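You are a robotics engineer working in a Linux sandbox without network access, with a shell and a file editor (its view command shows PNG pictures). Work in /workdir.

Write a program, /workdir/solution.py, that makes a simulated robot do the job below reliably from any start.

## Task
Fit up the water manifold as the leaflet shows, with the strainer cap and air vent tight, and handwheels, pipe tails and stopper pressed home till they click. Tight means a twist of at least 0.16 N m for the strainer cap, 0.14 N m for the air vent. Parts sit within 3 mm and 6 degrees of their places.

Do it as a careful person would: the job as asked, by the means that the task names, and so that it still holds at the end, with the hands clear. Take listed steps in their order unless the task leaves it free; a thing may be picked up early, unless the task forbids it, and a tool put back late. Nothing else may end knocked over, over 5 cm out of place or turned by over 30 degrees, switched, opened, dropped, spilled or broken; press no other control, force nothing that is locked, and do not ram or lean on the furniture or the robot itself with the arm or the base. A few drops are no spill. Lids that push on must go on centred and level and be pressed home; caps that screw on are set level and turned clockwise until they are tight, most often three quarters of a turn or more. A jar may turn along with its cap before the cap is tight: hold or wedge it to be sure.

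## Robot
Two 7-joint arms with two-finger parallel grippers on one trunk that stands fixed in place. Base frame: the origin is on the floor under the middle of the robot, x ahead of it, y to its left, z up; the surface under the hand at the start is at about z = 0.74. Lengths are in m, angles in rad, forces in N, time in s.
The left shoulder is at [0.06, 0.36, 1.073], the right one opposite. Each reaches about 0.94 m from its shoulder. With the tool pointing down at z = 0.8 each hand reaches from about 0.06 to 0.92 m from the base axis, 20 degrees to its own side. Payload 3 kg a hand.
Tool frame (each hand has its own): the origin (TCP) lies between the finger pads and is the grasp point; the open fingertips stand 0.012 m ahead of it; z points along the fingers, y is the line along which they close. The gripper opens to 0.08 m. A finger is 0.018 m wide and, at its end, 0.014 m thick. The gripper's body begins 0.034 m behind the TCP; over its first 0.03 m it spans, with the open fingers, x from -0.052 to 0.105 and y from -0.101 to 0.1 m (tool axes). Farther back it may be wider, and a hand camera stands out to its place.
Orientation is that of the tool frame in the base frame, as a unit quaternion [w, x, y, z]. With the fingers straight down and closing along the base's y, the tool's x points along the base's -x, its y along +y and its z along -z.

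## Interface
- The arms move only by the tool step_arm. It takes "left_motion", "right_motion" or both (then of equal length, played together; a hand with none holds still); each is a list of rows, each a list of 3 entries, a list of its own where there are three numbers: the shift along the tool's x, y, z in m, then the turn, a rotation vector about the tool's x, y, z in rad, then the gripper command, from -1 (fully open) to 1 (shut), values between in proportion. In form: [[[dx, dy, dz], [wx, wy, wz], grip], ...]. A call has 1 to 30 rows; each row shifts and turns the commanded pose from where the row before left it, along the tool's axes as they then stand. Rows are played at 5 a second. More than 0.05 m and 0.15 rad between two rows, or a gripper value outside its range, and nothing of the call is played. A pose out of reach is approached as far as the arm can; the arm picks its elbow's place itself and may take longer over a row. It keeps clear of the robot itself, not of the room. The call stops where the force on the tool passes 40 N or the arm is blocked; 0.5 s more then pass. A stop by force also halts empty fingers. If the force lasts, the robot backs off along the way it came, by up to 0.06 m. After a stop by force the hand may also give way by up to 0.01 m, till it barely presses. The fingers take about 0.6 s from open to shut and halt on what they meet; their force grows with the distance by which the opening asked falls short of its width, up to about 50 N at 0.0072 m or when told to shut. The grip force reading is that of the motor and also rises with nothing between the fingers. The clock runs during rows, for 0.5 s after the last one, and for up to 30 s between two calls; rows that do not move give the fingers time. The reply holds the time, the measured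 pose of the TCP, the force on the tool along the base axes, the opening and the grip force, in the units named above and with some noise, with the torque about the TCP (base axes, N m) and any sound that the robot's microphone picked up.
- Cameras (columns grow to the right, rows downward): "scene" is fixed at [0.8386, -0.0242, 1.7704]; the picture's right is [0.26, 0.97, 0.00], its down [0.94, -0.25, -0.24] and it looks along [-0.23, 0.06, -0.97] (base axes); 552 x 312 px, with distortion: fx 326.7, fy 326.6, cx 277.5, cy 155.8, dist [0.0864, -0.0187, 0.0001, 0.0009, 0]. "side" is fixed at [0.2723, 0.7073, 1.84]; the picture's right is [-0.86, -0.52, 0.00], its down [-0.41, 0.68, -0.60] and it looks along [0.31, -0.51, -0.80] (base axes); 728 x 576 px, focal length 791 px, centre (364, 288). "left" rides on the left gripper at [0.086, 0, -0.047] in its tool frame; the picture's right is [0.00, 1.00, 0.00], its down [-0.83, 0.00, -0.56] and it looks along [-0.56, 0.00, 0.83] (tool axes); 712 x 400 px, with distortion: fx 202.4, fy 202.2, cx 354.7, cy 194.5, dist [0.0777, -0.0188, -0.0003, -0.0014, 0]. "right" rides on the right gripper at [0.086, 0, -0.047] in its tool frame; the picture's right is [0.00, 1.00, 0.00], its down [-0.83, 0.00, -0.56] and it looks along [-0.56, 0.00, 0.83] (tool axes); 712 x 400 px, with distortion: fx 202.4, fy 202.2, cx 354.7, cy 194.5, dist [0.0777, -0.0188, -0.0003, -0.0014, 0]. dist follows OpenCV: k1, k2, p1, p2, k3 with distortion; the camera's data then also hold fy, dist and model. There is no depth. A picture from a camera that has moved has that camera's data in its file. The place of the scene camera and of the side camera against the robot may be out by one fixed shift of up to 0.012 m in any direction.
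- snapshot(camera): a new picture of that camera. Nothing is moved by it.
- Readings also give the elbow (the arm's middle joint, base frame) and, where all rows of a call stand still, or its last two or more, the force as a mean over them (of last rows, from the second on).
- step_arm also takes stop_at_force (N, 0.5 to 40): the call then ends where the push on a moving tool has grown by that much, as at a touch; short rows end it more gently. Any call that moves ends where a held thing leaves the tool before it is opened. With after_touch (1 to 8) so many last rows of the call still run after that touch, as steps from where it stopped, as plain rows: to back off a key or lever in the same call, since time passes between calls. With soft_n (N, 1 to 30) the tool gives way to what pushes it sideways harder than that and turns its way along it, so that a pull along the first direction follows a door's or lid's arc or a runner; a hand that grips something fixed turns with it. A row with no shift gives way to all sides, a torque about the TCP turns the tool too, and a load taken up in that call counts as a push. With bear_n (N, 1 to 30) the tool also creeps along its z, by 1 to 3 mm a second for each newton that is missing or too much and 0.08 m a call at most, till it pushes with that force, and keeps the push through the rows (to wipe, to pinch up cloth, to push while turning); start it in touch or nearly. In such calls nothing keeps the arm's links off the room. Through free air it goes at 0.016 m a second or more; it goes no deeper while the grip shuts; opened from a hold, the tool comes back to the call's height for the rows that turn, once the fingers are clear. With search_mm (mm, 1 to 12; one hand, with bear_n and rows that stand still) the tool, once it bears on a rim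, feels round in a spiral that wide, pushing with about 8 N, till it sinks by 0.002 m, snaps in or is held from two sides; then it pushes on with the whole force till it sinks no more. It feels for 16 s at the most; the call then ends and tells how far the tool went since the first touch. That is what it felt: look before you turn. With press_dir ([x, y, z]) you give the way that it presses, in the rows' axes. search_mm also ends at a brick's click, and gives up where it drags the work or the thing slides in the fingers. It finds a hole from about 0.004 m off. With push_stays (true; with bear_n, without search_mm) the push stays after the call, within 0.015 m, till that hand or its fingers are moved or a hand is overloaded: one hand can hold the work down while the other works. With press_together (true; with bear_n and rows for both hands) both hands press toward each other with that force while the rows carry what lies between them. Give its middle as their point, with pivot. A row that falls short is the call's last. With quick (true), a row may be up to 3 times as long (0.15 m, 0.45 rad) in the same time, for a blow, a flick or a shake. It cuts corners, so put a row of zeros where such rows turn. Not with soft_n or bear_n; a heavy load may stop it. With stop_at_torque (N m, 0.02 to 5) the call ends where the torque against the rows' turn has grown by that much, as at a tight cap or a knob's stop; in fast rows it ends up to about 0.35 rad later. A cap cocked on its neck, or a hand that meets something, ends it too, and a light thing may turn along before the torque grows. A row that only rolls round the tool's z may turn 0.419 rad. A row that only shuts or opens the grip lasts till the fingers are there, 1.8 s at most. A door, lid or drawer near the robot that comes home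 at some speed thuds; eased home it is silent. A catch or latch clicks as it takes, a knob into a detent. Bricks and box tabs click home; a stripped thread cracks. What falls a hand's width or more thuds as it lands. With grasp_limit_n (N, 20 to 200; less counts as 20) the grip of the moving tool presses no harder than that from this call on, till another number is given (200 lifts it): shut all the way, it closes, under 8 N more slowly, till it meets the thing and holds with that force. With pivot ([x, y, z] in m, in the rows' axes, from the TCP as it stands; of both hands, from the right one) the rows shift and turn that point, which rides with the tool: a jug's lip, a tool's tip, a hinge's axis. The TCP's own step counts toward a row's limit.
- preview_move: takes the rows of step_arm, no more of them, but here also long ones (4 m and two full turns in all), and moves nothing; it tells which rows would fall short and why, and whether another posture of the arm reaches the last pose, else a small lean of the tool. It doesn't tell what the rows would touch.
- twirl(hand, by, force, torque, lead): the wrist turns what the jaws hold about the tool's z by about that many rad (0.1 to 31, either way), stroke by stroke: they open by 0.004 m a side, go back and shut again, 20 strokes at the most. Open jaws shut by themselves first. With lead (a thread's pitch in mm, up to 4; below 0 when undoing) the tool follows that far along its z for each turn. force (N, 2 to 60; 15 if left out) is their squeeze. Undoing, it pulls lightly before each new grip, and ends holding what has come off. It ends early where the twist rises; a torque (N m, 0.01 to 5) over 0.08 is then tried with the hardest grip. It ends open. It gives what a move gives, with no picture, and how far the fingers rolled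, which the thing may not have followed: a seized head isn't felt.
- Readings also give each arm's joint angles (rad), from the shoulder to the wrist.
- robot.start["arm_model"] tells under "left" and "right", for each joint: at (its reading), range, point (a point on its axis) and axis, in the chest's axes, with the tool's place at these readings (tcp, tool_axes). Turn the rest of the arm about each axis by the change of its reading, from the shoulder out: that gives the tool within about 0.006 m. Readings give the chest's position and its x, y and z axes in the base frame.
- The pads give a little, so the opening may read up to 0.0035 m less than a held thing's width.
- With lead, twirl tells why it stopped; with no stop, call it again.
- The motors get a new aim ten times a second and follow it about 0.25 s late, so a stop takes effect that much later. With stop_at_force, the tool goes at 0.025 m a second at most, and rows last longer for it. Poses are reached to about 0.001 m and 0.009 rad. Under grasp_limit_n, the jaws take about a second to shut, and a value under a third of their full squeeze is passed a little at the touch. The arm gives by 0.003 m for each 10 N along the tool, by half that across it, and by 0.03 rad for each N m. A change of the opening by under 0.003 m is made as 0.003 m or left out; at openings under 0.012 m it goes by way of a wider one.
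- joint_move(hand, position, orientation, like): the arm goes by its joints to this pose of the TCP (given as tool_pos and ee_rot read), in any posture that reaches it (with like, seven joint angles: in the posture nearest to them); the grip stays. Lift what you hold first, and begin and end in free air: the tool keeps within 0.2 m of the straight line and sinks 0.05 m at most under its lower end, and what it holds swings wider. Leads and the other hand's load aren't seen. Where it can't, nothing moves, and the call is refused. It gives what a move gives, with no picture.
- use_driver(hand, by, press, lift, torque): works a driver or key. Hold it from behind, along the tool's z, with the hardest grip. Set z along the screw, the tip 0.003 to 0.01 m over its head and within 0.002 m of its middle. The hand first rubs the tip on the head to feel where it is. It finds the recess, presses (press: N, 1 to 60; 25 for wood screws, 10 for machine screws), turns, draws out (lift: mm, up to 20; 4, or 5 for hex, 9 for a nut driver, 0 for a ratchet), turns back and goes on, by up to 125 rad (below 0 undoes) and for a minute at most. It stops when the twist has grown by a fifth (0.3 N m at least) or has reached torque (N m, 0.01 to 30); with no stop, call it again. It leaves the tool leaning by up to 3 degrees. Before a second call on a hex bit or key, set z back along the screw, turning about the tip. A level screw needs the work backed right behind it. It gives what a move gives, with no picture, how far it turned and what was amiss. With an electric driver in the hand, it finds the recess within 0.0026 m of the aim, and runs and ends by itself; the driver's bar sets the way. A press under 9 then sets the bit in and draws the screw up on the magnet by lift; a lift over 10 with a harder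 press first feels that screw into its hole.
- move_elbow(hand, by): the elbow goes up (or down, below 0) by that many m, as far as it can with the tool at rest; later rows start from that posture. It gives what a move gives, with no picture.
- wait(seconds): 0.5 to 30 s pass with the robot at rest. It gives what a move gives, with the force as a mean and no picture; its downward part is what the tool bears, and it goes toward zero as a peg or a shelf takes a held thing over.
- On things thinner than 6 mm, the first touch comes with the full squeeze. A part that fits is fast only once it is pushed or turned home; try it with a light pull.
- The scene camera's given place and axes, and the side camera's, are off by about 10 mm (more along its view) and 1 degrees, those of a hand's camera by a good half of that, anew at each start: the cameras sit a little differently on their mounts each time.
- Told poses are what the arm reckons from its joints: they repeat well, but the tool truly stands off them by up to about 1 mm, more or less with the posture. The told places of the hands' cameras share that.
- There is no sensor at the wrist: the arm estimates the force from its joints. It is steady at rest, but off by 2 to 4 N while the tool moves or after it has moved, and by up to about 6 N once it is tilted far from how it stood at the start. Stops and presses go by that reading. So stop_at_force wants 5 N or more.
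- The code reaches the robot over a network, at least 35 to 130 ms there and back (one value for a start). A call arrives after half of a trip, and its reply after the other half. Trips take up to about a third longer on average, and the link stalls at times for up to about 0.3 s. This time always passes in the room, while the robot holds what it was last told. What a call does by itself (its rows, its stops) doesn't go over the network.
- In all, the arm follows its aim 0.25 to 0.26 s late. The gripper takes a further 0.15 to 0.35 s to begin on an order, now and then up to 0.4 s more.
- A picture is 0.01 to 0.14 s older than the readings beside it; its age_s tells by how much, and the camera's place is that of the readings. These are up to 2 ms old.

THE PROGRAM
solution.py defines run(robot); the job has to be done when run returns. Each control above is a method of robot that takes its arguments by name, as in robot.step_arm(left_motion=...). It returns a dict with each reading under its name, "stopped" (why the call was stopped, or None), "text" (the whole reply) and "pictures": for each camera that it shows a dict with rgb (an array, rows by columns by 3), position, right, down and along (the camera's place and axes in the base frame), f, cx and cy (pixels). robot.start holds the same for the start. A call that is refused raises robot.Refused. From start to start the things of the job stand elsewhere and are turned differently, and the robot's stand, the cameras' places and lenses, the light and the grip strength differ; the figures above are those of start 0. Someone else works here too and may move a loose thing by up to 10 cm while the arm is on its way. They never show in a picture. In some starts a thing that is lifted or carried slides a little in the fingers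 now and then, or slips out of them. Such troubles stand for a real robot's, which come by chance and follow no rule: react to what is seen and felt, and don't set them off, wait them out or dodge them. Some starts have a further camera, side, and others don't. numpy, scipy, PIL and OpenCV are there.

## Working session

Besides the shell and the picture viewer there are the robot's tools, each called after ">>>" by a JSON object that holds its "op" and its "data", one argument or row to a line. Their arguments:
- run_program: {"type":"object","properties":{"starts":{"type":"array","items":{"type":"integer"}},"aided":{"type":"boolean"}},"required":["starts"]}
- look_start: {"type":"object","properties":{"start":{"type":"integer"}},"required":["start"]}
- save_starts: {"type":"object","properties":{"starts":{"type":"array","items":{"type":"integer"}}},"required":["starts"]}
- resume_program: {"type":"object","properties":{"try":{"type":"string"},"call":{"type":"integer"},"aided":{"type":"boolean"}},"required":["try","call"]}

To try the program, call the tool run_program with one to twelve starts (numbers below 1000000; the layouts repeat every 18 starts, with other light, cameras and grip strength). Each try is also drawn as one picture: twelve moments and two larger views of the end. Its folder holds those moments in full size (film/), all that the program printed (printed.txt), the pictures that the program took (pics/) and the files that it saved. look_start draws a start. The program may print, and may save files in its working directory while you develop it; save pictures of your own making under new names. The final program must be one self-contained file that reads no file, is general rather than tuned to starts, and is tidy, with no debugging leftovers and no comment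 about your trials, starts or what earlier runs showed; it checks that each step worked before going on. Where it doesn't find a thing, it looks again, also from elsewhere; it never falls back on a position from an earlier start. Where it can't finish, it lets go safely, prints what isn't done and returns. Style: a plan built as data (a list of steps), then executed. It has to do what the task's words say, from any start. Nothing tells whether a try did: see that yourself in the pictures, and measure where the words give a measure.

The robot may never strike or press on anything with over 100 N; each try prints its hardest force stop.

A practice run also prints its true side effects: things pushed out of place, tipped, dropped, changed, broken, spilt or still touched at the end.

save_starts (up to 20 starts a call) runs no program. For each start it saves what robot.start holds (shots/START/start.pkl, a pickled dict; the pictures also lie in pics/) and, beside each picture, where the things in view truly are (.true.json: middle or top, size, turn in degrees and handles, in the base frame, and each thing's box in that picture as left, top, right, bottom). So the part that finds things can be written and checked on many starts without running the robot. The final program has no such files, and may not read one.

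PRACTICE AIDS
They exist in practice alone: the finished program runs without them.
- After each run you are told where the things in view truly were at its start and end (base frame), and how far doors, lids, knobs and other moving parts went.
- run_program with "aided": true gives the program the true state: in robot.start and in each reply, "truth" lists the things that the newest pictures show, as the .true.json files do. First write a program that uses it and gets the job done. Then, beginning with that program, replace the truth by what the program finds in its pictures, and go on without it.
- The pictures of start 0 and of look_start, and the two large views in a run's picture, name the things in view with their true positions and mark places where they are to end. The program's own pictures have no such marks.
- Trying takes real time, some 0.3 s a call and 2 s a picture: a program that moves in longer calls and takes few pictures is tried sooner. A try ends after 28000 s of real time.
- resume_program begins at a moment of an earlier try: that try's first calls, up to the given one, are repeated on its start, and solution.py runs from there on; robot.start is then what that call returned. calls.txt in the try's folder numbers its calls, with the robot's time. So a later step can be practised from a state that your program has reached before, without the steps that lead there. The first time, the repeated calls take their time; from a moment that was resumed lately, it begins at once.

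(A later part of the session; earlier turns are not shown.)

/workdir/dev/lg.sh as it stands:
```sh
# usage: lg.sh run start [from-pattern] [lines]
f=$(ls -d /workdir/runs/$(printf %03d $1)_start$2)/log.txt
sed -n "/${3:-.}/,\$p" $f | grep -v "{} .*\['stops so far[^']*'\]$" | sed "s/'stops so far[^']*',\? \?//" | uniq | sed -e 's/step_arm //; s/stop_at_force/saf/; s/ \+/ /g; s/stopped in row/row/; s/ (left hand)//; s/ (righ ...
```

>>> {"op": "run_program", "data": {
  "starts": [252,253,254,255,256,257,258,259,260,261,262,263]
}}

```text
start 252: the program ran to its end; ended at 1760 s after 659 calls; force stops 2, the hardest at 42 N; side effects: none; picture: runs/059_start252/film.png
truly, at the start (base frame, m): water manifold middle [0.77, -0.012, 0.776], turned 98.0 degrees; strainer middle [0.808, 0.264, 0.776], turned -117.0 degrees; strainer cap middle [0.731, 0.248, 0.763], turned -21.0 degrees; air vent middle [0.64, 0.331, 0.762], turned -91.0 degrees; handwheel middle [0.858, 0.231, 0.761], turned -133.0 degrees; pipe tail middle [0.755, -0.39, 0.798], turned -90.0 degrees; handwheel middle [0.723, 0.344, 0.761], turned 88.0 degrees; pipe tail middle [0.675, -0.26, 0.798], turned -90.0 degrees; handwheel middle [0.653, 0.381, 0.761], turned -148.0 degrees; pipe tail middle [0.755, -0.26, 0.798], turned -90.0 degrees; handwheel middle [0.823, 0.32, 0.761], turned -47.0 degrees; blanking stopper middle [0.693, -0.358, 0.758], turned 12.0 degrees; pipe board middle [0.755, -0.32, 0.752], turned -90.0 degrees; valve parts board middle [0.755, 0.315, 0.744], turned -96.0 degrees; leaflet middle [1.008, -0.002, 0.873], turned -90.0 degrees
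truly, at the end (base frame, m): water manifold middle [0.77, -0.012, 0.776], turned 98.0 degrees; strainer cap middle [0.751, -0.136, 0.812], turned -27.0 degrees; air vent middle [0.718, 0.107, 0.822], turned -175.0 degrees; handwheel middle [0.744, -0.084, 0.816], turned -155.0 degrees; pipe tail middle [0.813, -0.075, 0.834], turned -100.0 degrees; handwheel middle [0.738, -0.037, 0.816], turned 87.0 degrees; pipe tail middle [0.807, -0.028, 0.834], turned -110.0 degrees; handwheel middle [0.731, 0.011, 0.816], turned 88.0 degrees; pipe tail middle [0.801, 0.02, 0.834], turned -112.0 degrees; handwheel middle [0.725, 0.058, 0.816], turned -89.0 degrees; blanking stopper middle [0.794, 0.068, 0.805], turned -43.0 degrees; orange work t-shirt middle [0.712, -0.619, 0.784], its own corners (two of the hem, then the upper outer ends) [[0.72, -0.712, 0.743], [0.694, -0.608, 0.742], [0.841, -0.699, 0.752], [0.653, -0.687, 0.741]], the middle of its top edge [0.744, -0.508, 0.745], 12% lying open; pipe board middle [0.755, -0.32, 0.752], turned -90.0 degrees; valve parts board middle [0.755, 0.315, 0.744], turned -95.0 degrees
Setback: the yellow handwheel is no longer between the fingers; trying again.
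Setback: the stopper is no longer between the fingers; trying again.
Setback: the stopper is no longer between the fingers; trying again.
Setback: the stopper is no longer between the fingers; trying again.
The manifold is fitted up.

start 253: the program ran to its end; ended at 1015 s after 362 calls; force stops 1, the hardest at 40 N; side effects: none; picture: runs/059_start253/film.png
truly, at the start (base frame, m): water manifold middle [0.659, -0.146, 0.776], turned -9.0 degrees; strainer middle [0.734, 0.236, 0.776], turned -83.0 degrees; strainer cap middle [0.742, 0.166, 0.763], turned -83.0 degrees; air vent middle [0.807, 0.299, 0.754], turned 118.0 degrees; handwheel middle [0.584, -0.021, 0.753], turned 85.0 degrees; pipe tail middle [0.69, -0.498, 0.798], turned -94.0 degrees; handwheel middle [0.686, 0.218, 0.761], turned 26.0 degrees; pipe tail middle [0.62, -0.362, 0.798], turned -94.0 degrees; handwheel middle [0.739, 0.374, 0.753], turned -78.0 degrees; pipe tail middle [0.7, -0.368, 0.798], turned -94.0 degrees; handwheel middle [0.649, 0.147, 0.761], turned 102.0 degrees; blanking stopper middle [0.644, -0.466, 0.759], turned 24.0 degrees; valve parts board middle [0.677, 0.163, 0.744], turned -83.0 degrees; pipe board middle [0.695, -0.428, 0.752], turned -94.0 degrees
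truly, at the end (base frame, m): water manifold middle [0.659, -0.146, 0.776], turned -9.0 degrees; strainer middle [0.547, -0.093, 0.792], turned -84.0 degrees; strainer cap middle [0.546, -0.093, 0.812], turned -84.0 degrees; air vent middle [0.788, -0.13, 0.822], turned 121.0 degrees; handwheel middle [0.597, -0.101, 0.816], turned 156.0 degrees; pipe tail middle [0.587, -0.17, 0.834], turned -95.0 degrees; handwheel middle [0.645, -0.108, 0.816], turned 24.0 degrees; pipe tail middle [0.634, -0.178, 0.834], turned -91.0 degrees; handwheel middle [0.692, -0.116, 0.816], turned -51.0 degrees; pipe tail middle [0.682, -0.185, 0.834], turned -96.0 degrees; handwheel middle [0.74, -0.123, 0.816], turned 90.0 degrees; blanking stopper middle [0.729, -0.192, 0.805], turned -54.0 degrees; pipe board middle [0.695, -0.428, 0.752], turned -94.0 degrees; orange work t-shirt middle [0.662, -0.719, 0.784], its own corners (two of the hem, then the upper outer ends) [[0.67, -0.812, 0.743], [0.644, -0.708, 0.742], [0.791, -0.799, 0.752], [0.603, -0.787, 0.741]], the middle of its top edge [0.694, -0.608, 0.745], 12% lying open; valve parts board middle [0.677, 0.164, 0.744], turned -83.0 degrees
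The manifold is fitted up.

start 254: the program ran to its end; ended at 918 s after 333 calls; force stops 3, the hardest at 44 N; side effects: none; picture: runs/059_start254/film.png
truly, at the start (base frame, m): water manifold middle [0.567, -0.051, 0.776], turned -4.0 degrees; strainer middle [0.651, 0.263, 0.776], turned -18.0 degrees; strainer cap middle [0.709, 0.257, 0.763], turned 160.0 degrees; air vent middle [0.627, 0.134, 0.762], turned 160.0 degrees; handwheel middle [0.481, 0.1, 0.753], turned 86.0 degrees; pipe tail middle [0.664, -0.45, 0.798], turned -81.0 degrees; handwheel middle [0.641, 0.305, 0.761], turned -91.0 degrees; pipe tail middle [0.564, -0.335, 0.798], turned -81.0 degrees; handwheel middle [0.77, 0.295, 0.761], turned 143.0 degrees; pipe tail middle [0.643, -0.322, 0.798], turned -81.0 degrees; handwheel middle [0.695, 0.193, 0.761], turned -118.0 degrees; blanking stopper middle [0.612, -0.41, 0.759], turned 69.0 degrees; valve parts board middle [0.65, 0.245, 0.744], turned -91.0 degrees; pipe board middle [0.653, -0.381, 0.752], turned -81.0 degrees
truly, at the end (base frame, m): water manifold middle [0.567, -0.051, 0.776], turned -4.0 degrees; strainer middle [0.45, -0.008, 0.792], turned -20.0 degrees; strainer cap middle [0.45, -0.008, 0.812], turned 158.0 degrees; air vent middle [0.694, -0.025, 0.822], turned 90.0 degrees; handwheel middle [0.502, -0.012, 0.816], turned 74.0 degrees; pipe tail middle [0.497, -0.081, 0.834], turned -81.0 degrees; handwheel middle [0.55, -0.015, 0.816], turned -93.0 degrees; pipe tail middle [0.545, -0.085, 0.834], turned -81.0 degrees; handwheel middle [0.598, -0.018, 0.816], turned 142.0 degrees; pipe tail middle [0.593, -0.088, 0.834], turned -81.0 degrees; handwheel middle [0.645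, -0.022, 0.816], turned -120.0 degrees; blanking stopper middle [0.641, -0.091, 0.805], turned -97.0 degrees; orange work t-shirt middle [0.612, -0.669, 0.784], its own corners (two of the hem, then the upper outer ends) [[0.62, -0.762, 0.743], [0.594, -0.658, 0.742], [0.741, -0.749, 0.752], [0.553, -0.737, 0.741]], the middle of its top edge [0.644, -0.558, 0.745], 12% lying open; pipe board middle [0.653, -0.381, 0.752], turned -81.0 degrees; valve parts board middle [0.65, 0.245, 0.744], turned -91.0 degrees
The manifold is fitted up.

start 255: the program ran to its end; ended at 1228 s after 439 calls; force stops 2, the hardest at 42 N; side effects: none; picture: runs/059_start255/film.png
truly, at the start (base frame, m): water manifold middle [0.601, -0.013, 0.776], turned 161.0 degrees; strainer middle [0.693, 0.343, 0.776], turned -69.0 degrees; strainer cap middle [0.7, 0.281, 0.763], turned -14.0 degrees; air vent middle [0.753, 0.319, 0.762], turned 8.0 degrees; handwheel middle [0.597, 0.397, 0.761], turned -61.0 degrees; pipe tail middle [0.619, -0.407, 0.798], turned -102.0 degrees; handwheel middle [0.652, 0.36, 0.761], turned -89.0 degrees; pipe tail middle [0.568, -0.263, 0.798], turned -102.0 degrees; handwheel middle [0.867, 0.314, 0.753], turned -62.0 degrees; pipe tail middle [0.646, -0.28, 0.798], turned -102.0 degrees; handwheel middle [0.597, 0.285, 0.761], turned -34.0 degrees; blanking stopper middle [0.632, -0.319, 0.759], turned -17.0 degrees; valve parts board middle [0.663, 0.3, 0.744], turned -89.0 degrees; pipe board middle [0.634, -0.339, 0.752], turned -102.0 degrees; leaflet middle [0.92, -0.034, 0.873], turned -91.0 degrees
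truly, at the end (base frame, m): water manifold middle [0.592, -0.01, 0.776], turned 162.0 degrees; strainer middle [0.694, -0.081, 0.792], turned -71.0 degrees; strainer cap middle [0.695, -0.081, 0.812], turned -7.0 degrees; air vent middle [0.462, -0.004, 0.822], turned 95.0 degrees; handwheel middle [0.645, -0.065, 0.816], turned -63.0 degrees; pipe tail middle [0.667, 0.002, 0.834], turned -103.0 degrees; handwheel middle [0.6, -0.05, 0.816], turned -90.0 degrees; pipe tail middle [0.622, 0.017, 0.834], turned -103.0 degrees; handwheel middle [0.554, -0.035, 0.816], turned 176.0 degrees; pipe tail middle [0.576, 0.032, 0.834], turned -103.0 degrees; handwheel middle [0.509, -0.019, 0.816], turned -36.0 degrees; blanking stopper middle [0.531, 0.047, 0.805], turned -93.0 degrees; orange work t-shirt middle [0.612, -0.618, 0.784], its own corners (two of the hem, then the upper outer ends) [[0.62, -0.712, 0.743], [0.594, -0.608, 0.742], [0.741, -0.699, 0.752], [0.553, -0.687, 0.741]], the middle of its top edge [0.644, -0.508, 0.745], 12% lying open; pipe board middle [0.634, -0.339, 0.752], turned -102.0 degrees; valve parts board middle [0.663, 0.3, 0.744], turned -89.0 degrees
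Setback: the fingers shut at 0 mm on the stopper; trying again.
Setback: the stopper is no longer between the fingers; trying again.
The manifold is fitted up.

start 256: the program ran to its end; ended at 1148 s after 408 calls; force stops 5, the hardest at 44 N; side effects: none; picture: runs/059_start256/film.png
truly, at the start (base frame, m): water manifold middle [0.594, -0.152, 0.776], turned -168.0 degrees; strainer middle [0.681, 0.092, 0.776], turned -57.0 degrees; strainer cap middle [0.591, 0.213, 0.763], turned 112.0 degrees; air vent middle [0.598, 0.299, 0.754], turned -103.0 degrees; handwheel middle [0.417, 0.03, 0.753], turned 117.0 degrees; pipe tail middle [0.636, -0.548, 0.798], turned -96.0 degrees; handwheel middle [0.646, 0.21, 0.761], turned -86.0 degrees; pipe tail middle [0.57, -0.41, 0.798], turned -96.0 degrees; handwheel middle [0.627, 0.033, 0.761], turned 45.0 degrees; pipe tail middle [0.649, -0.419, 0.798], turned -96.0 degrees; handwheel middle [0.6, 0.108, 0.761], turned 118.0 degrees; blanking stopper middle [0.612, -0.498, 0.759], turned -18.0 degrees; valve parts board middle [0.659, 0.15, 0.744], turned -86.0 degrees; pipe board middle [0.643, -0.478, 0.752], turned -96.0 degrees
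truly, at the end (base frame, m): water manifold middle [0.594, -0.152, 0.776], turned -169.0 degrees; strainer cap middle [0.719, -0.163, 0.812], turned 159.0 degrees; air vent middle [0.479, -0.211, 0.822], turned -82.0 degrees; handwheel middle [0.668, -0.173, 0.816], turned 98.0 degrees; pipe tail middle [0.654, -0.104, 0.834], turned -99.0 degrees; handwheel middle [0.621, -0.182, 0.816], turned 12.0 degrees; pipe tail middle [0.607, -0.114, 0.834], turned -99.0 degrees; handwheel middle [0.574, -0.192, 0.816], turned 44.0 degrees; pipe tail middle [0.56, -0.123, 0.834], turned -58.0 degrees; handwheel middle [0.527, -0.202, 0.816], turned 117.0 degrees; blanking stopper middle [0.513, -0.133, 0.805], turned -175.0 degrees; pipe board middle [0.643, -0.478, 0.752], turned -96.0 degrees; orange work t-shirt middle [0.612, -0.768, 0.784], its own corners (two of the hem, then the upper outer ends) [[0.62, -0.862, 0.743], [0.594, -0.758, 0.742], [0.741, -0.849, 0.752], [0.553, -0.837, 0.741]], the middle of its top edge [0.644, -0.658, 0.745], 12% lying open; valve parts board middle [0.66, 0.15, 0.744], turned -86.0 degrees
Setback: the strainer cap is no longer between the fingers; trying again.
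The manifold is fitted up.

start 257: the program ran to its end; ended at 2142 s after 781 calls; force stops 1, the hardest at 43 N; side effects: none; picture: runs/059_start257/film.png
truly, at the start (base frame, m): water manifold middle [0.598, -0.178, 0.776], turned 166.0 degrees; strainer middle [0.683, 0.14, 0.776], turned -53.0 degrees; strainer cap middle [0.601, 0.087, 0.763], turned -169.0 degrees; air vent middle [0.802, 0.139, 0.756], turned -18.0 degrees; handwheel middle [0.565, 0.27, 0.753], turned 75.0 degrees; pipe tail middle [0.622, -0.546, 0.798], turned -94.0 degrees; handwheel middle [0.591, 0.166, 0.761], turned -93.0 degrees; pipe tail middle [0.552, -0.41, 0.798], turned -94.0 degrees; handwheel middle [0.466, -0.01, 0.753], turned 40.0 degrees; pipe tail middle [0.632, -0.416, 0.798], turned -94.0 degrees; handwheel middle [0.664, 0.084, 0.761], turned -140.0 degrees; blanking stopper middle [0.673, -0.459, 0.759], turned 132.0 degrees; valve parts board middle [0.659, 0.099, 0.744], turned -89.0 degrees; pipe board middle [0.627, -0.476, 0.752], turned -94.0 degrees; leaflet middle [0.9, -0.165, 0.873], turned -91.0 degrees
truly, at the end (base frame, m): water manifold middle [0.598, -0.178, 0.776], turned 166.0 degrees; strainer middle [0.705, -0.242, 0.792], turned -5.0 degrees; strainer cap middle [0.705, -0.241, 0.812], turned -168.0 degrees; air vent middle [0.468, -0.181, 0.822], turned 20.0 degrees; handwheel middle [0.655, -0.228, 0.816], turned -86.0 degrees; pipe tail middle [0.672, -0.16, 0.834], turned -97.0 degrees; handwheel middle [0.608, -0.216, 0.816], turned -94.0 degrees; pipe tail middle [0.626, -0.149, 0.834], turned -88.0 degrees; handwheel middle [0.562, -0.205, 0.816], turned 8.0 degrees; pipe tail middle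 [0.579, -0.137, 0.834], turned -96.0 degrees; handwheel middle [0.515, -0.193, 0.816], turned -142.0 degrees; blanking stopper middle [0.533, -0.125, 0.805], turned -70.0 degrees; pipe board middle [0.627, -0.476, 0.752], turned -94.0 degrees; orange work t-shirt middle [0.612, -0.768, 0.784], its own corners (two of the hem, then the upper outer ends) [[0.62, -0.862, 0.743], [0.594, -0.758, 0.742], [0.741, -0.849, 0.752], [0.553, -0.837, 0.741]], the middle of its top edge [0.644, -0.658, 0.745], 12% lying open
Setback: the blue handwheel is no longer between the fingers; trying again.
Setback: the fingers shut at 30 mm on the blue handwheel; trying again.
Setback: the fingers shut at 30 mm on the blue handwheel; trying again.
Setback: the fingers shut at 30 mm on the blue handwheel; trying again.
Setback: the fingers shut at 30 mm on the blue handwheel; trying again.
Setback: the fingers shut at 30 mm on the blue handwheel; trying again.
Setback: the fingers shut at 30 mm on the blue handwheel; trying again.
The manifold is fitted up.

start 258: the program ran to its end; ended at 1030 s after 355 calls; force stops 2, the hardest at 42 N; side effects: none; picture: runs/059_start258/film.png
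truly, at the start (base frame, m): water manifold middle [0.623, -0.066, 0.776], turned -90.0 degrees; strainer middle [0.664, 0.319, 0.776], turned -31.0 degrees; strainer cap middle [0.763, 0.245, 0.763], turned -144.0 degrees; air vent middle [0.824, 0.19, 0.762], turned 98.0 degrees; handwheel middle [0.822, 0.439, 0.753], turned -42.0 degrees; pipe tail middle [0.681, -0.479, 0.798], turned -82.0 degrees; handwheel middle [0.753, 0.319, 0.761], turned -125.0 degrees; pipe tail middle [0.582, -0.363, 0.798], turned -82.0 degrees; handwheel middle [0.567, 0.235, 0.753], turned 2.0 degrees; pipe tail middle [0.662, -0.351, 0.798], turned -82.0 degrees; handwheel middle [0.656, 0.274, 0.761], turned -103.0 degrees; blanking stopper middle [0.722, -0.411, 0.759], turned -169.0 degrees; pipe board middle [0.67, -0.41, 0.752], turned -82.0 degrees; leaflet middle [0.967, -0.121, 0.873], turned -91.0 degrees; valve parts board middle [0.714, 0.265, 0.744], turned -93.0 degrees
truly, at the end (base frame, m): water manifold middle [0.619, -0.063, 0.776], turned -89.0 degrees; strainer middle [0.652, 0.057, 0.792], turned -32.0 degrees; strainer cap middle [0.652, 0.058, 0.812], turned -136.0 degrees; air vent middle [0.657, -0.187, 0.822], turned 93.0 degrees; handwheel middle [0.653, 0.006, 0.816], turned 24.0 degrees; pipe tail middle [0.583, 0.004, 0.834], turned -82.0 degrees; handwheel middle [0.654, -0.042, 0.816], turned -177.0 degrees; pipe tail middle [0.584, -0.044, 0.834], turned -121.0 degrees; handwheel middle [0.655, -0.09, 0.816], turned 50.0 degrees; pipe tail middle [0.585, -0.092, 0.834], turned -121.0 degrees; handwheel middle [0.656, -0.138, 0.816], turned -86.0 degrees; blanking stopper middle [0.586, -0.14, 0.805], turned -120.0 degrees; orange work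 t-shirt middle [0.662, -0.669, 0.784], its own corners (two of the hem, then the upper outer ends) [[0.67, -0.762, 0.743], [0.644, -0.658, 0.742], [0.791, -0.749, 0.752], [0.603, -0.737, 0.741]], the middle of its top edge [0.694, -0.558, 0.745], 12% lying open; pipe board middle [0.67, -0.41, 0.752], turned -82.0 degrees; valve parts board middle [0.714, 0.265, 0.744], turned -93.0 degrees
The manifold is fitted up.

start 259: the program ran to its end; ended at 1106 s after 409 calls; force stops 3, the hardest at 42 N; side effects: none; picture: runs/059_start259/film.png
truly, at the start (base frame, m): water manifold middle [0.691, -0.09, 0.776], turned -22.0 degrees; strainer middle [0.773, 0.275, 0.776], turned -157.0 degrees; strainer cap middle [0.785, 0.204, 0.763], turned 97.0 degrees; air vent middle [0.846, 0.25, 0.762], turned 130.0 degrees; handwheel middle [0.663, 0.089, 0.761], turned -9.0 degrees; pipe tail middle [0.738, -0.473, 0.798], turned -91.0 degrees; handwheel middle [0.69, 0.272, 0.761], turned -87.0 degrees; pipe tail middle [0.66, -0.342, 0.798], turned -91.0 degrees; handwheel middle [0.624, 0.236, 0.761], turned 55.0 degrees; pipe tail middle [0.74, -0.343, 0.798], turned -91.0 degrees; handwheel middle [0.695, 0.203, 0.761], turned -81.0 degrees; blanking stopper middle [0.715, -0.389, 0.758], turned 72.0 degrees; valve parts board middle [0.739, 0.216, 0.744], turned -81.0 degrees; pipe board middle [0.739, -0.403, 0.752], turned -91.0 degrees
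truly, at the end (base frame, m): water manifold middle [0.681, -0.095, 0.776], turned -25.0 degrees; strainer middle [0.588, -0.012, 0.792], turned -162.0 degrees; strainer cap middle [0.587, -0.013, 0.812], turned 93.0 degrees; air vent middle [0.809, -0.116, 0.822], turned 174.0 degrees; handwheel middle [0.634, -0.035, 0.816], turned 9.0 degrees; pipe tail middle [0.605, -0.098, 0.834], turned -91.0 degrees; handwheel middle [0.678, -0.055, 0.816], turned -89.0 degrees; pipe tail middle [0.648, -0.119, 0.834], turned -92.0 degrees; handwheel middle [0.721, -0.075, 0.816], turned 128.0 degrees; pipe tail middle [0.692, -0.139, 0.834], turned -72.0 degrees; handwheel middle [0.765, -0.096, 0.816], turned -32.0 degrees; blanking stopper middle [0.735, -0.159, 0.805], turned -70.0 degrees; orange work t-shirt middle [0.712, -0.669, 0.784], its own corners (two of the hem, then the upper outer ends) [[0.72, -0.762, 0.743], [0.694, -0.658, 0.742], [0.841, -0.749, 0.752], [0.653, -0.737, 0.741]], the middle of its top edge [0.744, -0.558, 0.745], 12% lying open; pipe board middle [0.739, -0.403, 0.752], turned -91.0 degrees; valve parts board middle [0.739, 0.216, 0.744], turned -81.0 degrees
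Setback: the stopper is no longer between the fingers; trying again.
The manifold is fitted up.

start 260: the program ran to its end; ended at 1258 s after 446 calls; force stops 4, the hardest at 45 N; side effects: none; picture: runs/059_start260/film.png
truly, at the start (base frame, m): water manifold middle [0.639, -0.152, 0.776], turned -83.0 degrees; strainer middle [0.707, 0.205, 0.776], turned 14.0 degrees; strainer cap middle [0.586, 0.208, 0.763], turned 87.0 degrees; air vent middle [0.606, 0.29, 0.756], turned 127.0 degrees; handwheel middle [0.755, 0.21, 0.761], turned 76.0 degrees; pipe tail middle [0.619, -0.585, 0.798], turned -99.0 degrees; handwheel middle [0.664, 0.192, 0.761], turned -4.0 degrees; pipe tail middle [0.56, -0.444, 0.798], turned -99.0 degrees; handwheel middle [0.74, 0.104, 0.761], turned 67.0 degrees; pipe tail middle [0.639, -0.456, 0.798], turned -99.0 degrees; handwheel middle [0.613, 0.112, 0.761], turned -113.0 degrees; blanking stopper middle [0.669, -0.486, 0.758], turned 179.0 degrees; valve parts board middle [0.655, 0.15, 0.744], turned -90.0 degrees; leaflet middle [0.917, -0.146, 0.873], turned -91.0 degrees; pipe board middle [0.63, -0.516, 0.752], turned -99.0 degrees
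truly, at the end (base frame, m): water manifold middle [0.651, -0.149, 0.776], turned -88.0 degrees; strainer middle [0.682, -0.028, 0.792], turned 8.0 degrees; strainer cap middle [0.682, -0.028, 0.812], turned 80.0 degrees; air vent middle [0.69, -0.273, 0.822], turned 85.0 degrees; handwheel middle [0.684, -0.08, 0.816], turned 25.0 degrees; pipe tail middle [0.614, -0.082, 0.834], turned -91.0 degrees; handwheel middle [0.685, -0.128, 0.816], turned 43.0 degrees; pipe tail middle [0.615, -0.13, 0.834], turned -101.0 degrees; handwheel middle [0.687, -0.176, 0.816], turned 105.0 degrees; pipe tail middle [0.617, -0.178, 0.834], turned -121.0 degrees; handwheel middle [0.688, -0.224, 0.816], turned -165.0 degrees; blanking stopper middle [0.618, -0.226, 0.805], turned -88.0 degrees; pipe board middle [0.63, -0.516, 0.752], turned -99.0 degrees; orange work t-shirt middle [0.612, -0.769, 0.784], its own corners (two of the hem, then the upper outer ends) [[0.62, -0.862, 0.743], [0.594, -0.758, 0.742], [0.741, -0.849, 0.752], [0.553, -0.837, 0.741]], the middle of its top edge [0.644, -0.658, 0.745], 12% lying open; valve parts board middle [0.655, 0.15, 0.744], turned -90.0 degrees
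Setback: the strainer cap did not come tight: the jaws are shut, and hold nothing; trying again.
The manifold is fitted up.

start 261: the program ran to its end; ended at 993 s after 361 calls; force stops 3, the hardest at 43 N; side effects: none; picture: runs/059_start261/film.png
truly, at the start (base frame, m): water manifold middle [0.593, -0.026, 0.776], turned -16.0 degrees; strainer middle [0.689, 0.348, 0.776], turned -96.0 degrees; strainer cap middle [0.642, 0.266, 0.763], turned 69.0 degrees; air vent middle [0.524, 0.367, 0.762], turned 180.0 degrees; handwheel middle [0.766, 0.177, 0.753], turned 41.0 degrees; pipe tail middle [0.615, -0.394, 0.798], turned -86.0 degrees; handwheel middle [0.642, 0.356, 0.761], turned 132.0 degrees; pipe tail middle [0.527, -0.269, 0.798], turned -86.0 degrees; handwheel middle [0.592, 0.488, 0.753], turned 51.0 degrees; pipe tail middle [0.607, -0.264, 0.798], turned -86.0 degrees; handwheel middle [0.587, 0.304, 0.761], turned 64.0 degrees; blanking stopper middle [0.613, -0.306, 0.759], turned -45.0 degrees; pipe board middle [0.611, -0.324, 0.752], turned -86.0 degrees; valve parts board middle [0.617, 0.291, 0.744], turned -96.0 degrees
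truly, at the end (base frame, m): water manifold middle [0.593, -0.026, 0.776], turned -16.0 degrees; strainer middle [0.488, 0.042, 0.792], turned -98.0 degrees; strainer cap middle [0.488, 0.042, 0.812], turned 68.0 degrees; air vent middle [0.723, -0.027, 0.822], turned 92.0 degrees; handwheel middle [0.538, 0.027, 0.816], turned 39.0 degrees; pipe tail middle [0.518, -0.04, 0.834], turned -80.0 degrees; handwheel middle [0.584, 0.013, 0.816], turned 130.0 degrees; pipe tail middle [0.564, -0.054, 0.834], turned -60.0 degrees; handwheel middle [0.63, 0.0, 0.816], turned 19.0 degrees; pipe tail middle [0.61, -0.067, 0.834], turned -87.0 degrees; handwheel middle [0.676, -0.014, 0.816], turned 63.0 degrees; blanking stopper middle [0.656, -0.081, 0.805], turned 60.0 degrees; orange work t-shirt middle [0.612, -0.619, 0.784], its own corners (two of the hem, then the upper outer ends) [[0.62, -0.712, 0.743], [0.594, -0.608, 0.742], [0.741, -0.699, 0.752], [0.553, -0.687, 0.741]], the middle of its top edge [0.644, -0.508, 0.745], 12% lying open; pipe board middle [0.61, -0.324, 0.752], turned -86.0 degrees; valve parts board middle [0.617, 0.291, 0.744], turned -96.0 degrees
The manifold is fitted up.

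start 262: the program ran to its end; ended at 914 s after 339 calls; force stops 2, the hardest at 42 N; side effects: none; picture: runs/059_start262/film.png
truly, at the start (base frame, m): water manifold middle [0.683, -0.064, 0.776], turned -89.0 degrees; strainer middle [0.769, 0.301, 0.776], turned 36.0 degrees; strainer cap middle [0.77, 0.211, 0.763], turned -114.0 degrees; air vent middle [0.749, 0.137, 0.762], turned 31.0 degrees; handwheel middle [0.604, 0.161, 0.761], turned -147.0 degrees; pipe tail middle [0.702, -0.442, 0.798], turned -87.0 degrees; handwheel middle [0.696, 0.258, 0.761], turned 1.0 degrees; pipe tail middle [0.614, -0.317, 0.798], turned -87.0 degrees; handwheel middle [0.719, 0.427, 0.753], turned 36.0 degrees; pipe tail middle [0.694, -0.312, 0.798], turned -87.0 degrees; handwheel middle [0.639, 0.27, 0.761], turned -14.0 degrees; blanking stopper middle [0.745, -0.435, 0.759], turned 71.0 degrees; pipe board middle [0.698, -0.372, 0.752], turned -87.0 degrees; valve parts board middle [0.705, 0.25, 0.744], turned -90.0 degrees
truly, at the end (base frame, m): water manifold middle [0.683, -0.063, 0.776], turned -89.0 degrees; strainer middle [0.716, 0.057, 0.792], turned 35.0 degrees; strainer cap middle [0.716, 0.057, 0.812], turned -118.0 degrees; air vent middle [0.72, -0.188, 0.822], turned 91.0 degrees; handwheel middle [0.717, 0.005, 0.816], turned -60.0 degrees; pipe tail middle [0.647, 0.004, 0.834], turned -88.0 degrees; handwheel middle [0.718, -0.043, 0.816], turned -51.0 degrees; pipe tail middle [0.648, -0.044, 0.834], turned -127.0 degrees; handwheel middle [0.718, -0.091, 0.816], turned 66.0 degrees; pipe tail middle [0.648, -0.092, 0.834], turned -128.0 degrees; handwheel middle [0.719, -0.139, 0.816], turned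 34.0 degrees; blanking stopper middle [0.649, -0.14, 0.805], turned -126.0 degrees; orange work t-shirt middle [0.662, -0.669, 0.784], its own corners (two of the hem, then the upper outer ends) [[0.67, -0.762, 0.743], [0.644, -0.658, 0.742], [0.791, -0.749, 0.752], [0.603, -0.737, 0.741]], the middle of its top edge [0.694, -0.558, 0.745], 12% lying open; pipe board middle [0.698, -0.372, 0.752], turned -87.0 degrees; valve parts board middle [0.705, 0.25, 0.744], turned -90.0 degrees
The manifold is fitted up.

start 263: the program ran to its end; ended at 3995 s after 1968 calls; force stops 0; side effects: none; picture: runs/059_start263/film.png
truly, at the start (base frame, m): water manifold middle [0.711, -0.053, 0.776], turned -91.0 degrees; strainer middle [0.77, 0.315, 0.776], turned -90.0 degrees; strainer cap middle [0.77, 0.245, 0.763], turned -90.0 degrees; air vent middle [0.869, 0.144, 0.754], turned 121.0 degrees; handwheel middle [0.61, 0.193, 0.761], turned -99.0 degrees; pipe tail middle [0.68, -0.484, 0.798], turned -96.0 degrees; handwheel middle [0.695, 0.31, 0.761], turned -90.0 degrees; pipe tail middle [0.614, -0.346, 0.798], turned -96.0 degrees; handwheel middle [0.668, 0.396, 0.753], turned -58.0 degrees; pipe tail middle [0.694, -0.355, 0.798], turned -96.0 degrees; handwheel middle [0.711, 0.233, 0.761], turned -167.0 degrees; blanking stopper middle [0.655, -0.413, 0.759], turned -85.0 degrees; valve parts board middle [0.705, 0.25, 0.744], turned -90.0 degrees; pipe board middle [0.687, -0.414, 0.752], turned -96.0 degrees; leaflet middle [0.948, -0.086, 0.873], turned -91.0 degrees
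truly, at the end (base frame, m): water manifold middle [0.711, -0.053, 0.776], turned -91.0 degrees; strainer middle [0.766, 0.432, 0.768], turned -92.0 degrees; strainer cap middle [0.77, 0.245, 0.763], turned -90.0 degrees; air vent middle [0.869, 0.144, 0.754], turned 121.0 degrees; handwheel middle [0.61, 0.193, 0.761], turned -99.0 degrees; pipe tail middle [0.68, -0.484, 0.798], turned -96.0 degrees; handwheel middle [0.695, 0.31, 0.761], turned -90.0 degrees; pipe tail middle [0.614, -0.346, 0.798], turned -96.0 degrees; handwheel middle [0.668, 0.396, 0.753], turned -58.0 degrees; pipe tail middle [0.694, -0.355, 0.798], turned -96.0 degrees; handwheel middle [0.711, 0.233, 0.761], turned -167.0 degrees; blanking stopper middle [0.655, -0.413, 0.759], turned -85.0 degrees; orange work t-shirt middle [0.662, -0.669, 0.784], its own corners (two of the hem, then the upper outer ends) [[0.67, -0.762, 0.743], [0.644, -0.658, 0.742], [0.791, -0.749, 0.752], [0.603, -0.737, 0.741]], the middle of its top edge [0.694, -0.558, 0.745], 12% lying open; pipe board middle [0.687, -0.414, 0.752], turned -96.0 degrees; valve parts board middle [0.705, 0.25, 0.744], turned -90.0 degrees
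Setback: the strainer could not be brought into a hand; trying again.
Setback: the strainer could not be brought into a hand; trying again.
Setback: the strainer could not be brought into a hand; trying again.
Setback: the strainer could not be brought into a hand; trying again.
Setback: the strainer could not be brought into a hand; trying again.
Setback: the strainer could not be brought into a hand; trying again.
Stopping: the strainer could not be brought into a hand.
Not fitted: strainer, strainer cap, air vent, stopper, blue handwheel, green handwheel, yellow handwheel, black handwheel, blue pipe tail, green pipe tail, yell
```

```bash
cd /workdir; W=200 bash dev/lg.sh 59 263 "" 42
```

```text
[36|61] survey 
[36|61] survey -> manifold [711.65 -53.73 740. ] strainer [771.0, 316.0, 776.0]; strainer cap [771.0, 246.0, 763.0]; air vent [871.0, 145.0, 752.0]; stopper [655.0, -415.0, 759.0]; blue handwheel [611
[36|61] fit ==================== strainer
[41|101] confirm -> w14 True [771.39 315.91 748.1 ] 
[41|101] take left strainer [771.4 315.9 808.1] yaw -0 tilt 0.0 cost 0.3 w 21/37
[44|110] . left {'saf': 9} [769.6 315.7 808.8] F [1.4, 0.4, 0.6] o 0.0367 []
[46|112] put_down left for left
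[48|116] check_hold -> w15 ok hold [-0.06 -0. 60.35] z[ 0. 0. -1.] 
[49|120] . left {'saf': 5} [766.3 432.3 800.7] F [1.3, 0.9, 0.6] o 0.0196 ['row 13 FORCE']
[51|122] put_down -> [767.6 432.5 860.8] yaw 0 tilt 0.2
[54|127] confirm -> w16 True [768.05 431.72 740.07] z[-0. 0. 1.] 
[54|127] take left strainer [767.9 431.7 800.1] yaw 0 tilt 0.1 cost 0.3 w 21/37
[57|134] . left {'saf': 9} [766.1 432.1 799.8] F [1.1, 0.8, 0.8] o 0.0374 []
[59|136] put_down left for left
[61|139] check_hold -> w17 ok hold [-0.11 0. 59.36] z[ 0. -0. -1.] 
[62|143] . left {'saf': 5} [766.2 433.3 799.9] F [2.2, 1.2, 0.6] o 0.0196 ['row 13 FORCE']
[64|145] put_down -> [767.7 432.1 859.1] yaw -0 tilt 0.1
[67|150] confirm -> w18 True [767.5 432.01 740.06] z[-0. -0. 1.] 
[67|150] take left strainer [767.5 432. 800.1] yaw -0 tilt 0.0 cost 0.3 w 21/37
[70|158] . left {'saf': 9} [766.6 431.9 800.9] F [0.8, -0.1, 0.4] o 0.0374 []
[72|160] put_down left for left
[74|163] check_hold -> w19 ok hold [ 0.84 -0. 60.62] z[ 0. 0. -1.] 
[75|167] . left {'saf': 5} [766.3 433. 800.9] F [1.0, 0.3, 1.2] o 0.0196 ['row 13 FORCE']
[77|169] put_down -> [768.7 432.7 860.3] yaw 0 tilt 0.0
[80|174] confirm -> w20 True [767.12 433.03 740.09] z[-0. -0. 1.] 
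[80|174] take left strainer [767.1 433. 800.1] yaw -0 tilt 0.0 cost 0.3 w 21/37
[83|181] . left {'saf': 9} [765.3 432.9 800.5] F [0.0, 0.9, 0.6] o 0.0373 []
[85|184] put_down left for left
[87|186] check_hold -> w21 ok hold [ 0.1 -0. 60.04] z[ 0. 0. -1.] 
[88|190] . left {'saf': 5} [766.4 432.2 800.3] F [0.7, 1.0, 0.9] o 0.0196 ['row 14 FORCE']
[90|193] put_down -> [768.3 432. 859.3] yaw 0 tilt 0.1
[93|197] confirm -> w22 True [767.55 432.13 740.06] z[-0. -0. 1.] 
[93|197] take left strainer [767.5 432.1 800.1] yaw -0 tilt 0.0 cost 0.3 w 21/37
[96|204] . left {'saf': 9} [765.4 431.4 800.7] F [0.9, -0.7, 0.0] o 0.0367 []
[98|207] put_down left for left
[100|210] check_hold -> w23 ok hold [-0.03 -0. 60.07] z[ 0. 0. -1.] 
[101|214] . left {'saf': 5} [766.4 432.5 800.5] F [1.2, 0.9, -0.2] o 0.0196 ['row 13 FORCE']
[103|216] put_down -> [768.2 431.7 859.6] yaw 0 tilt 0.1
[106|220] confirm -> w24 True [768.31 433.18 740.08] z[-0. -0. 1.] 
[106|220] take left strainer [768.3 433.2 800.1] yaw -0 tilt 0.0 cost 0.3 w 21/37
[109|227] . left {'saf': 9} [765.7 433.8 799.8] F [0.2, -0.6, 0.2] o 0.0365 []
[111|230] put_down left for left
```

```bash
cd /workdir; grep "survey ->" runs/059_start263/log.txt | cut -c1-600 | head -3; sed -n 30,70p dev/load.py; cat src/e_scene.py
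```

```text
[36|61] survey -> manifold [711.65 -53.73 740.  ] z[0. 0. 1.] strainer [771.0, 316.0, 776.0]; strainer cap [771.0, 246.0, 763.0]; air vent [871.0, 145.0, 752.0]; stopper [655.0, -415.0, 759.0]; blue handwheel [611.0, 194.0, 762.0]; green handwheel [696.0, 311.0, 762.0]; yellow handwheel [669.0, 396.0, 754.0]; black handwheel [712.0, 234.0, 762.0]; blue pipe tail [680.0, -485.0, 798.0]; green pipe tail [614.0, -347.0, 798.0]; yellow pipe tail [694.0, -356.0, 798.0]
[165|330] survey -> manifold [711.7  -53.95 740.  ] z[0. 0. 1.] strainer [767.0, 432.0, 769.0]; strainer cap [771.0, 246.0, 763.0]; air vent [870.0, 145.0, 753.0]; stopper [655.0, -415.0, 759.0]; blue handwheel [611.0, 193.0, 762.0]; green handwheel [696.0, 310.0, 762.0]; yellow handwheel [669.0, 396.0, 753.0]; black handwheel [712.0, 233.0, 762.0]; blue pipe tail [680.0, -485.0, 798.0]; green pipe tail [614.0, -347.0, 798.0]; yellow pipe tail [694.0, -356.0, 798.0]
[294|594] survey -> manifold [711.62 -53.9  740.  ] z[0. 0. 1.] strainer [766.0, 432.0, 768.0]; strainer cap [771.0, 246.0, 763.0]; air vent [870.0, 144.0, 753.0]; stopper [655.0, -415.0, 759.0]; blue handwheel [611.0, 193.0, 762.0]; green handwheel [696.0, 311.0, 761.0]; yellow handwheel [669.0, 396.0, 753.0]; black handwheel [712.0, 234.0, 761.0]; blue pipe tail [680.0, -485.0, 798.0]; green pipe tail [614.0, -347.0, 798.0]; yellow pipe tail [694.0, -356.0, 798.0]
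    a=np.vstack([np.hstack(ims[i:i+cols]) for i in range(0,len(ims),cols)])
    cv2.imwrite(path,a if scale==1 else cv2.resize(a,None,fx=scale,fy=scale,interpolation=cv2.INTER_AREA))
def kind(p): return 'handwheel' if 'wheel' in p.name else 'pipe tail' if 'tail' in p.name else 'blanking stopper' if 'stopper' in p.name else p.name
def nearest_truth(p,T):
    c=p.middle(); t=min([t for t in T if t['name']==kind(p)],key=lambda t:np.linalg.norm(c-t['centre'])); return t,(c-t['centre'])*1e3,np.degrees(np.arccos(p.pose.axis[2]))
def overlay(v,pr,k=6,half=48,centre=None,reach=2):
    uv=v.project(pr.points); c=np.round(uv.mean(0) if centre is None else v.project(centre)).astype(int)
    im=cv2.getRectSubPix(v.rgb[...,::-1].copy(),(2*half+1,2*half+1),tuple(map(float,c))); im=cv2.resize(im,None,fx=k,fy=k,interpolation=cv2.INTER_CUBIC)
    for u in uv: cv2.circle(im,tuple(np.round(((u-c+half+0.5)*k-0.5)).astype(int).tolist()),1,(255,0,255),-1)
    return im

def run_dir(r): return glob.glob(f'/workdir/runs/{int(str(r).split("s")[0]):03d}_start{str(r).split("s")[1] if "s" in str(r) else "*"}')[0]
_cams={}
def W(r,n):
    """view n of run r, with .rec = the record"""
    d=pickle.load(open(f'{run_dir(r)}/w{n:03d}.pkl','rb'))
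    key=(r,d['hand'])
    if key not in _cams:
        c=S.Camera()
        for f in sorted(glob.glob(run_dir(r)+'/w*.pkl'))[14:]:
            e=pickle.load(open(f,'rb'))
            if e['hand']==d['hand']: c.__dict__.update(e['cam']); break
        else:
            if os.path.exists(run_dir(r)+'/cams.pkl'): c.__dict__.update(pickle.load(open(run_dir(r)+'/cams.pkl','rb'))[d['hand']])
        _cams[key]=c
    p=dict(d['pic']); p['rgb']=cv2.imdecode(p.pop('jpg'),1)
    v=S.View(p,_cams[key],d['opening']); v.rec=d; v.n=n; v.hand=d['hand']; v.reading=S.Pose(*d['reading'])
    return v
def nviews(r): return len(glob.glob(run_dir(r)+'/w*.pkl'))
def scene_of(v):
    sc=S.Scene(S.make_parts())
    if v.rec['manifold']: sc.manifold=S.Pose(*v.rec['manifold'])
    for p in sc.parts:
        if p.name in v.rec['parts']: p.pose=S.Pose(*v.rec['parts'][p.name])
    return sc
def part_named(name): return next(p for p in S.make_parts() if p.name==name)
def crop(v,point,half=48,k=4,cls=False):
    c=v.project(np.array(point)); im=classpic(v) if cls else v.rgb[...,::-1].copy()
    im=cv2.getRectSubPix(im,(2*half+1,2*half+1),tuple(map(float,np.round(c)))); im=cv2.resize(im,None,fx=k,fy=k,interpolation=cv2.INTER_CUBIC)
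    cv2.putText(im,str(getattr(v,'n','')),(3,14),0,0.5,(0,0,255),1); return im
def bgr(v):


# ---------------------------------------------------------------- what is known about the table

FOUND = 0.58


def within(pose, half_x, half_y, points):
    local = pose.inverse() @ points
    return (abs(local[..., 0]) < half_x) & (abs(local[..., 1]) < half_y)


def heap(covered):
    """Points on a dome over the cloth that covers these cells of the floor plan."""
    outline = np.zeros(covered.shape, np.uint8)
    cells = cv2.findNonZero(cv2.morphologyEx(np.uint8(covered), cv2.MORPH_OPEN, np.ones((7, 7), np.uint8)))
    if cells is not None:
        middle = cells[np.linalg.norm(cells - np.median(cells, 0), axis=-1).argmin()]
        cv2.fillConvexPoly(outline, cv2.convexHull(cells[np.linalg.norm(cells - middle, axis=-1) < 0.25 / CELL]), 1)
    top = np.minimum(2 * CELL * cv2.distanceTransform(outline, cv2.DIST_L2, 5), 0.15)[::2, ::2]
    return np.vstack([FLOOR_PLAN[::2, ::2][(top > height) & (top < height + 0.03)] + (TABLE + height) * UP
                      for height in np.arange(0.004, 0.15, 0.012)])


class Scene:
    def __init__(self, parts):
        self.parts = parts
        self.manifold = self.leaflet = None
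        self.boards = []
        self.table = np.zeros(FLOOR_PLAN.shape[:2], np.uint8)
        self.cups = self.cloth = np.zeros((0, 3))

    def read(self, views):
        """Finds the table, the large things on it and all loose parts."""
        self.move_manifold(find_manifold(views))
        self.boards, self.leaflet = find_boards(views), find_leaflet(views)
        seen = evidence(views, FLOOR_PLAN + TABLE * UP)
        bare = cv2.morphologyEx(np.uint8(seen["wood"] + seen["board"] > 0.7), cv2.MORPH_OPEN, np.ones((5, 5), np.uint8))
        _, labels = cv2.connectedComponents(cv2.dilate(bare, np.ones((3, 3), np.uint8)))
        largest = bare & (labels == np.bincount(labels[bare > 0]).argmax())
        cv2.fillConvexPoly(self.table, cv2.convexHull(cv2.findNonZero(largest)), 1)
        self.cloth = heap(seen["red"] > 0.5)
        self.find(self.loose(), views)
        self.place_cups()

    def move_manifold(self, seen):
        """Takes the manifold's new place, level on the table, and moves what is fitted to it along."""
        new = Pose(seen.place * [1, 1, 0] + TABLE * UP, frame(UP, seen.axes[:, 0]))
        for part in self.parts:
            if part.fitted:
                part.pose = new @ self.manifold.inverse() @ part.pose
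        self.manifold = new

    def place_cups(self):
        """The cups are on the board that the tails stand on; their feet tell which way round it lies."""
        feet = [part.pose.place for part in self.loose() if part.shape is TAIL and part.pose and part.pose.axis[2] > 0.9]
        known = np.array(feet + list(self.cups))
        ways = [board @ Pose(np.zeros(3), turn(UP * k * math.pi / 2)) @ CUPS for board in self.boards for k in range(4)]
        if len(known) and ways:
            self.cups = max(ways, key=lambda cups: np.exp(-np.linalg.norm(known[:, None] - cups, axis=2).min(1) / 0.02).sum())

    def obstacles(self, without=None, dent=0.0):
        """Points on everything that stands up from the table; the cloth may be dented by so much."""
        sheet = grid(np.linspace(0, 1, 66), np.linspace(0, 1, 54)).reshape(-1, 2) @ (LEAFLET[[3, 1]] - LEAFLET[0]) + LEAFLET[0]
        clouds = [self.manifold @ MANIFOLD_SKIN, self.leaflet @ sheet, self.cloth - dent * UP] + [cup + CUP.skin for cup in self.cups]
        return np.vstack(clouds + [part.pose @ part.shape.skin for part in self.parts if part.pose and part is not without])

    def free_spots(self):
        """Spots of flat table or board, well inside the table, and how much room there is round each."""
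        blocked = cv2.erode(self.table, np.ones((13, 13), np.uint8))
        columns, rows = np.clip(plan_cells(self.obstacles()), 0, np.array(blocked.shape[::-1]) - 1).T
        blocked[rows, columns] = 0
        blocked[within(self.manifold, *PLATE[0, :2] - 0.02, FLOOR_PLAN)] = 0
        room = cv2.distanceTransform(blocked, cv2.DIST_L2, 5) * CELL
        raised = np.uint8(self.ground(FLOOR_PLAN) > TABLE)
        flat = cv2.distanceTransform(1 - cv2.morphologyEx(raised, cv2.MORPH_GRADIENT, np.ones((3, 3), np.uint8)), cv2.DIST_L2, 5) * CELL
        good, room = ((flat > 0.024) & (room > 0.03))[::3, ::3], np.minimum(room, 1.5 * flat)
        spots = FLOOR_PLAN[::3, ::3][good]
        return spots + self.ground(spots)[:, None] * UP, room[::3, ::3][good]

    def loose(self):
        return [part for part in self.parts if not part.fitted]

    def ground(self, points, margin=0.0):
        """The height of whatever flat thing lies under these points, or within the margin beside them."""
        raised = within(self.manifold, *PLATE[0, :2] + margin, points)
        for board in self.boards:
            raised |= within(board, BOARD_SIDE / 2 + margin, BOARD_SIDE / 2 + margin, points)
        return np.where(raised, BOARD_TOP, TABLE)

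    def rest_poses(self, shape, spot):
        """The ways in which a shape can rest with its middle over this spot."""
        axes = [UP] if shape is TAIL else [UP, -UP]
        for rise in shape.lying:
            axes += [level(angle) * math.cos(rise) + UP * math.sin(rise) for angle in np.arange(8 if shape is TAIL else 16) * math.pi / 8]
        poses = []
        for axis in axes:
            ends = spot + np.outer((-0.5, 0.5), axis * shape.length)
            height = max(self.ground(spot), self.ground(ends).mean()) + shape.lowest(axis[2])
            poses.append(along(ends[0] * [1, 1, 0] + UP * height, axis))
        return poses

    def settle(self, part, pose, views, reaches=(5, 3, 2)):
        """The pose near this one that fits the pictures best."""
        if abs(pose.axis[2]) < 0.97:
            pivot = UP * part.shape.length / 2
            return Pose(*refine(views, part.probes, pose.place, pose.axes, freedom((5, 5, 3), (6, 6, 15)), reaches, pivot))
        pivot = UP * part.shape.length * (pose.axis[2] < 0)
        for steps in (reaches[:-1], reaches[-2:]):
            pose = pose.shifted(UP * (self.ground(pose @ pivot) - (pose @ pivot)[2]))
            pose = Pose(*refine(views, part.probes, pose.place, pose.axes, freedom((5, 5, 0.2), (0, 0, 0)), steps, pivot))
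        return pose

    @staticmethod
    def nudged(part, pose, views, swings=(0,)):
        """The best of the poses within a centimetre of this one and swung by these degrees, with its likeness."""
        shifts, middle, options = grid(np.arange(-9, 10, 3) * MM, np.arange(-9, 10, 3) * MM, [0.0]).reshape(-1, 3), part.middle(pose), []
        for swing in np.radians(swings):
            swung = Pose(middle, turn(UP * swing)) @ pose.shifted(-middle)
            scores = likeness(part, swung, views, shifts)
            options.append((scores.max(), swung.shifted(shifts[scores.argmax()])))
        return max(options, key=lambda option: option[0])

    def candidates(self, part, views, layers, area):
        if part.shape is STRAINER:
            collar = cv2.dilate(cv2.GaussianBlur(layers[0]["white"], (0, 0), 1), np.ones((13, 13), np.uint8))
            mesh = spots_of(layers[0]["grey"])
            scores = [np.sqrt(spots_of(layers[2]["white"]) * spots_of(layers[1]["grey"])), mesh * collar, mesh]
        else:
            scores = [layers[0][part.colour], layers[2 if part.shape is TAIL else 1][part.colour]]
        seeds = []
        for score in scores:
            for strength, spot in peaks(cv2.GaussianBlur(score * area, (0, 0), 1.3), 4, 6):
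                if strength > 0.2 and all(np.linalg.norm(spot - seed) > 9 * MM for seed in seeds):
                    seeds.append(spot)
        rough = []
        for spot in seeds:
            near = best_views(views, spot + (TABLE + 0.02) * UP, 5)
            rough += [(*self.nudged(part, pose, near[:4]), near) for pose in self.rest_poses(part.shape, spot)]
        for _, pose, near in sorted(rough, key=lambda each: -each[0])[:8]:
            pose = self.settle(part, self.nudged(part, pose, near[:4], (0, -7, 7, -14, 14) if lying(pose) else (0,))[1], near)
            yield match(part, pose, near), part, pose

    def find(self, parts, views, area=True):
        """Looks for these parts anywhere on the table; the best matches take their places first."""
        layers = [evidence(views, FLOOR_PLAN + (TABLE + height) * UP) for height in (0.014, 0.026, 0.058)]
        taken = self.table * 0
        for cell in plan_cells(self.manifold @ MANIFOLD_SKIN):
            cv2.circle(taken, tuple(int(k) for k in cell), 1, 1, -1)
        area = area & (self.table > taken) & ~within(self.leaflet, -LEAFLET[0, 0], LEAFLET[0, 1], FLOOR_PLAN)
        options = [option for part in parts for option in self.candidates(part, views, layers, area)]
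        before = {part: part.pose for part in parts}
        for part in parts:
            part.pose = None
        for score, part, pose in sorted(options, key=lambda each: -each[0]):
            if score > FOUND and part.pose is None and all(
                    other.pose is None or np.linalg.norm(other.middle() - part.middle(pose)) > 14 * MM for other in self.parts):
                reversed_ends = part.unsure and before[part] and before[part].axis @ pose.axis < -0.5
                part.pose = part.upended(pose) if reversed_ends else pose


def make_parts():
    parts = [Part("strainer", STRAINER, "mesh"), Part("strainer cap", CAP, "brass"), Part("air vent", VENT, "brass"),
             Part("stopper", STOPPER, "black")]
    parts += [Part(f"{colour} handwheel", WHEEL, colour) for colour in ("blue", "green", "yellow", "black")]
    return parts + [Part(f"{colour} pipe tail", TAIL, colour) for colour in ("blue", "green", "yellow")]
```

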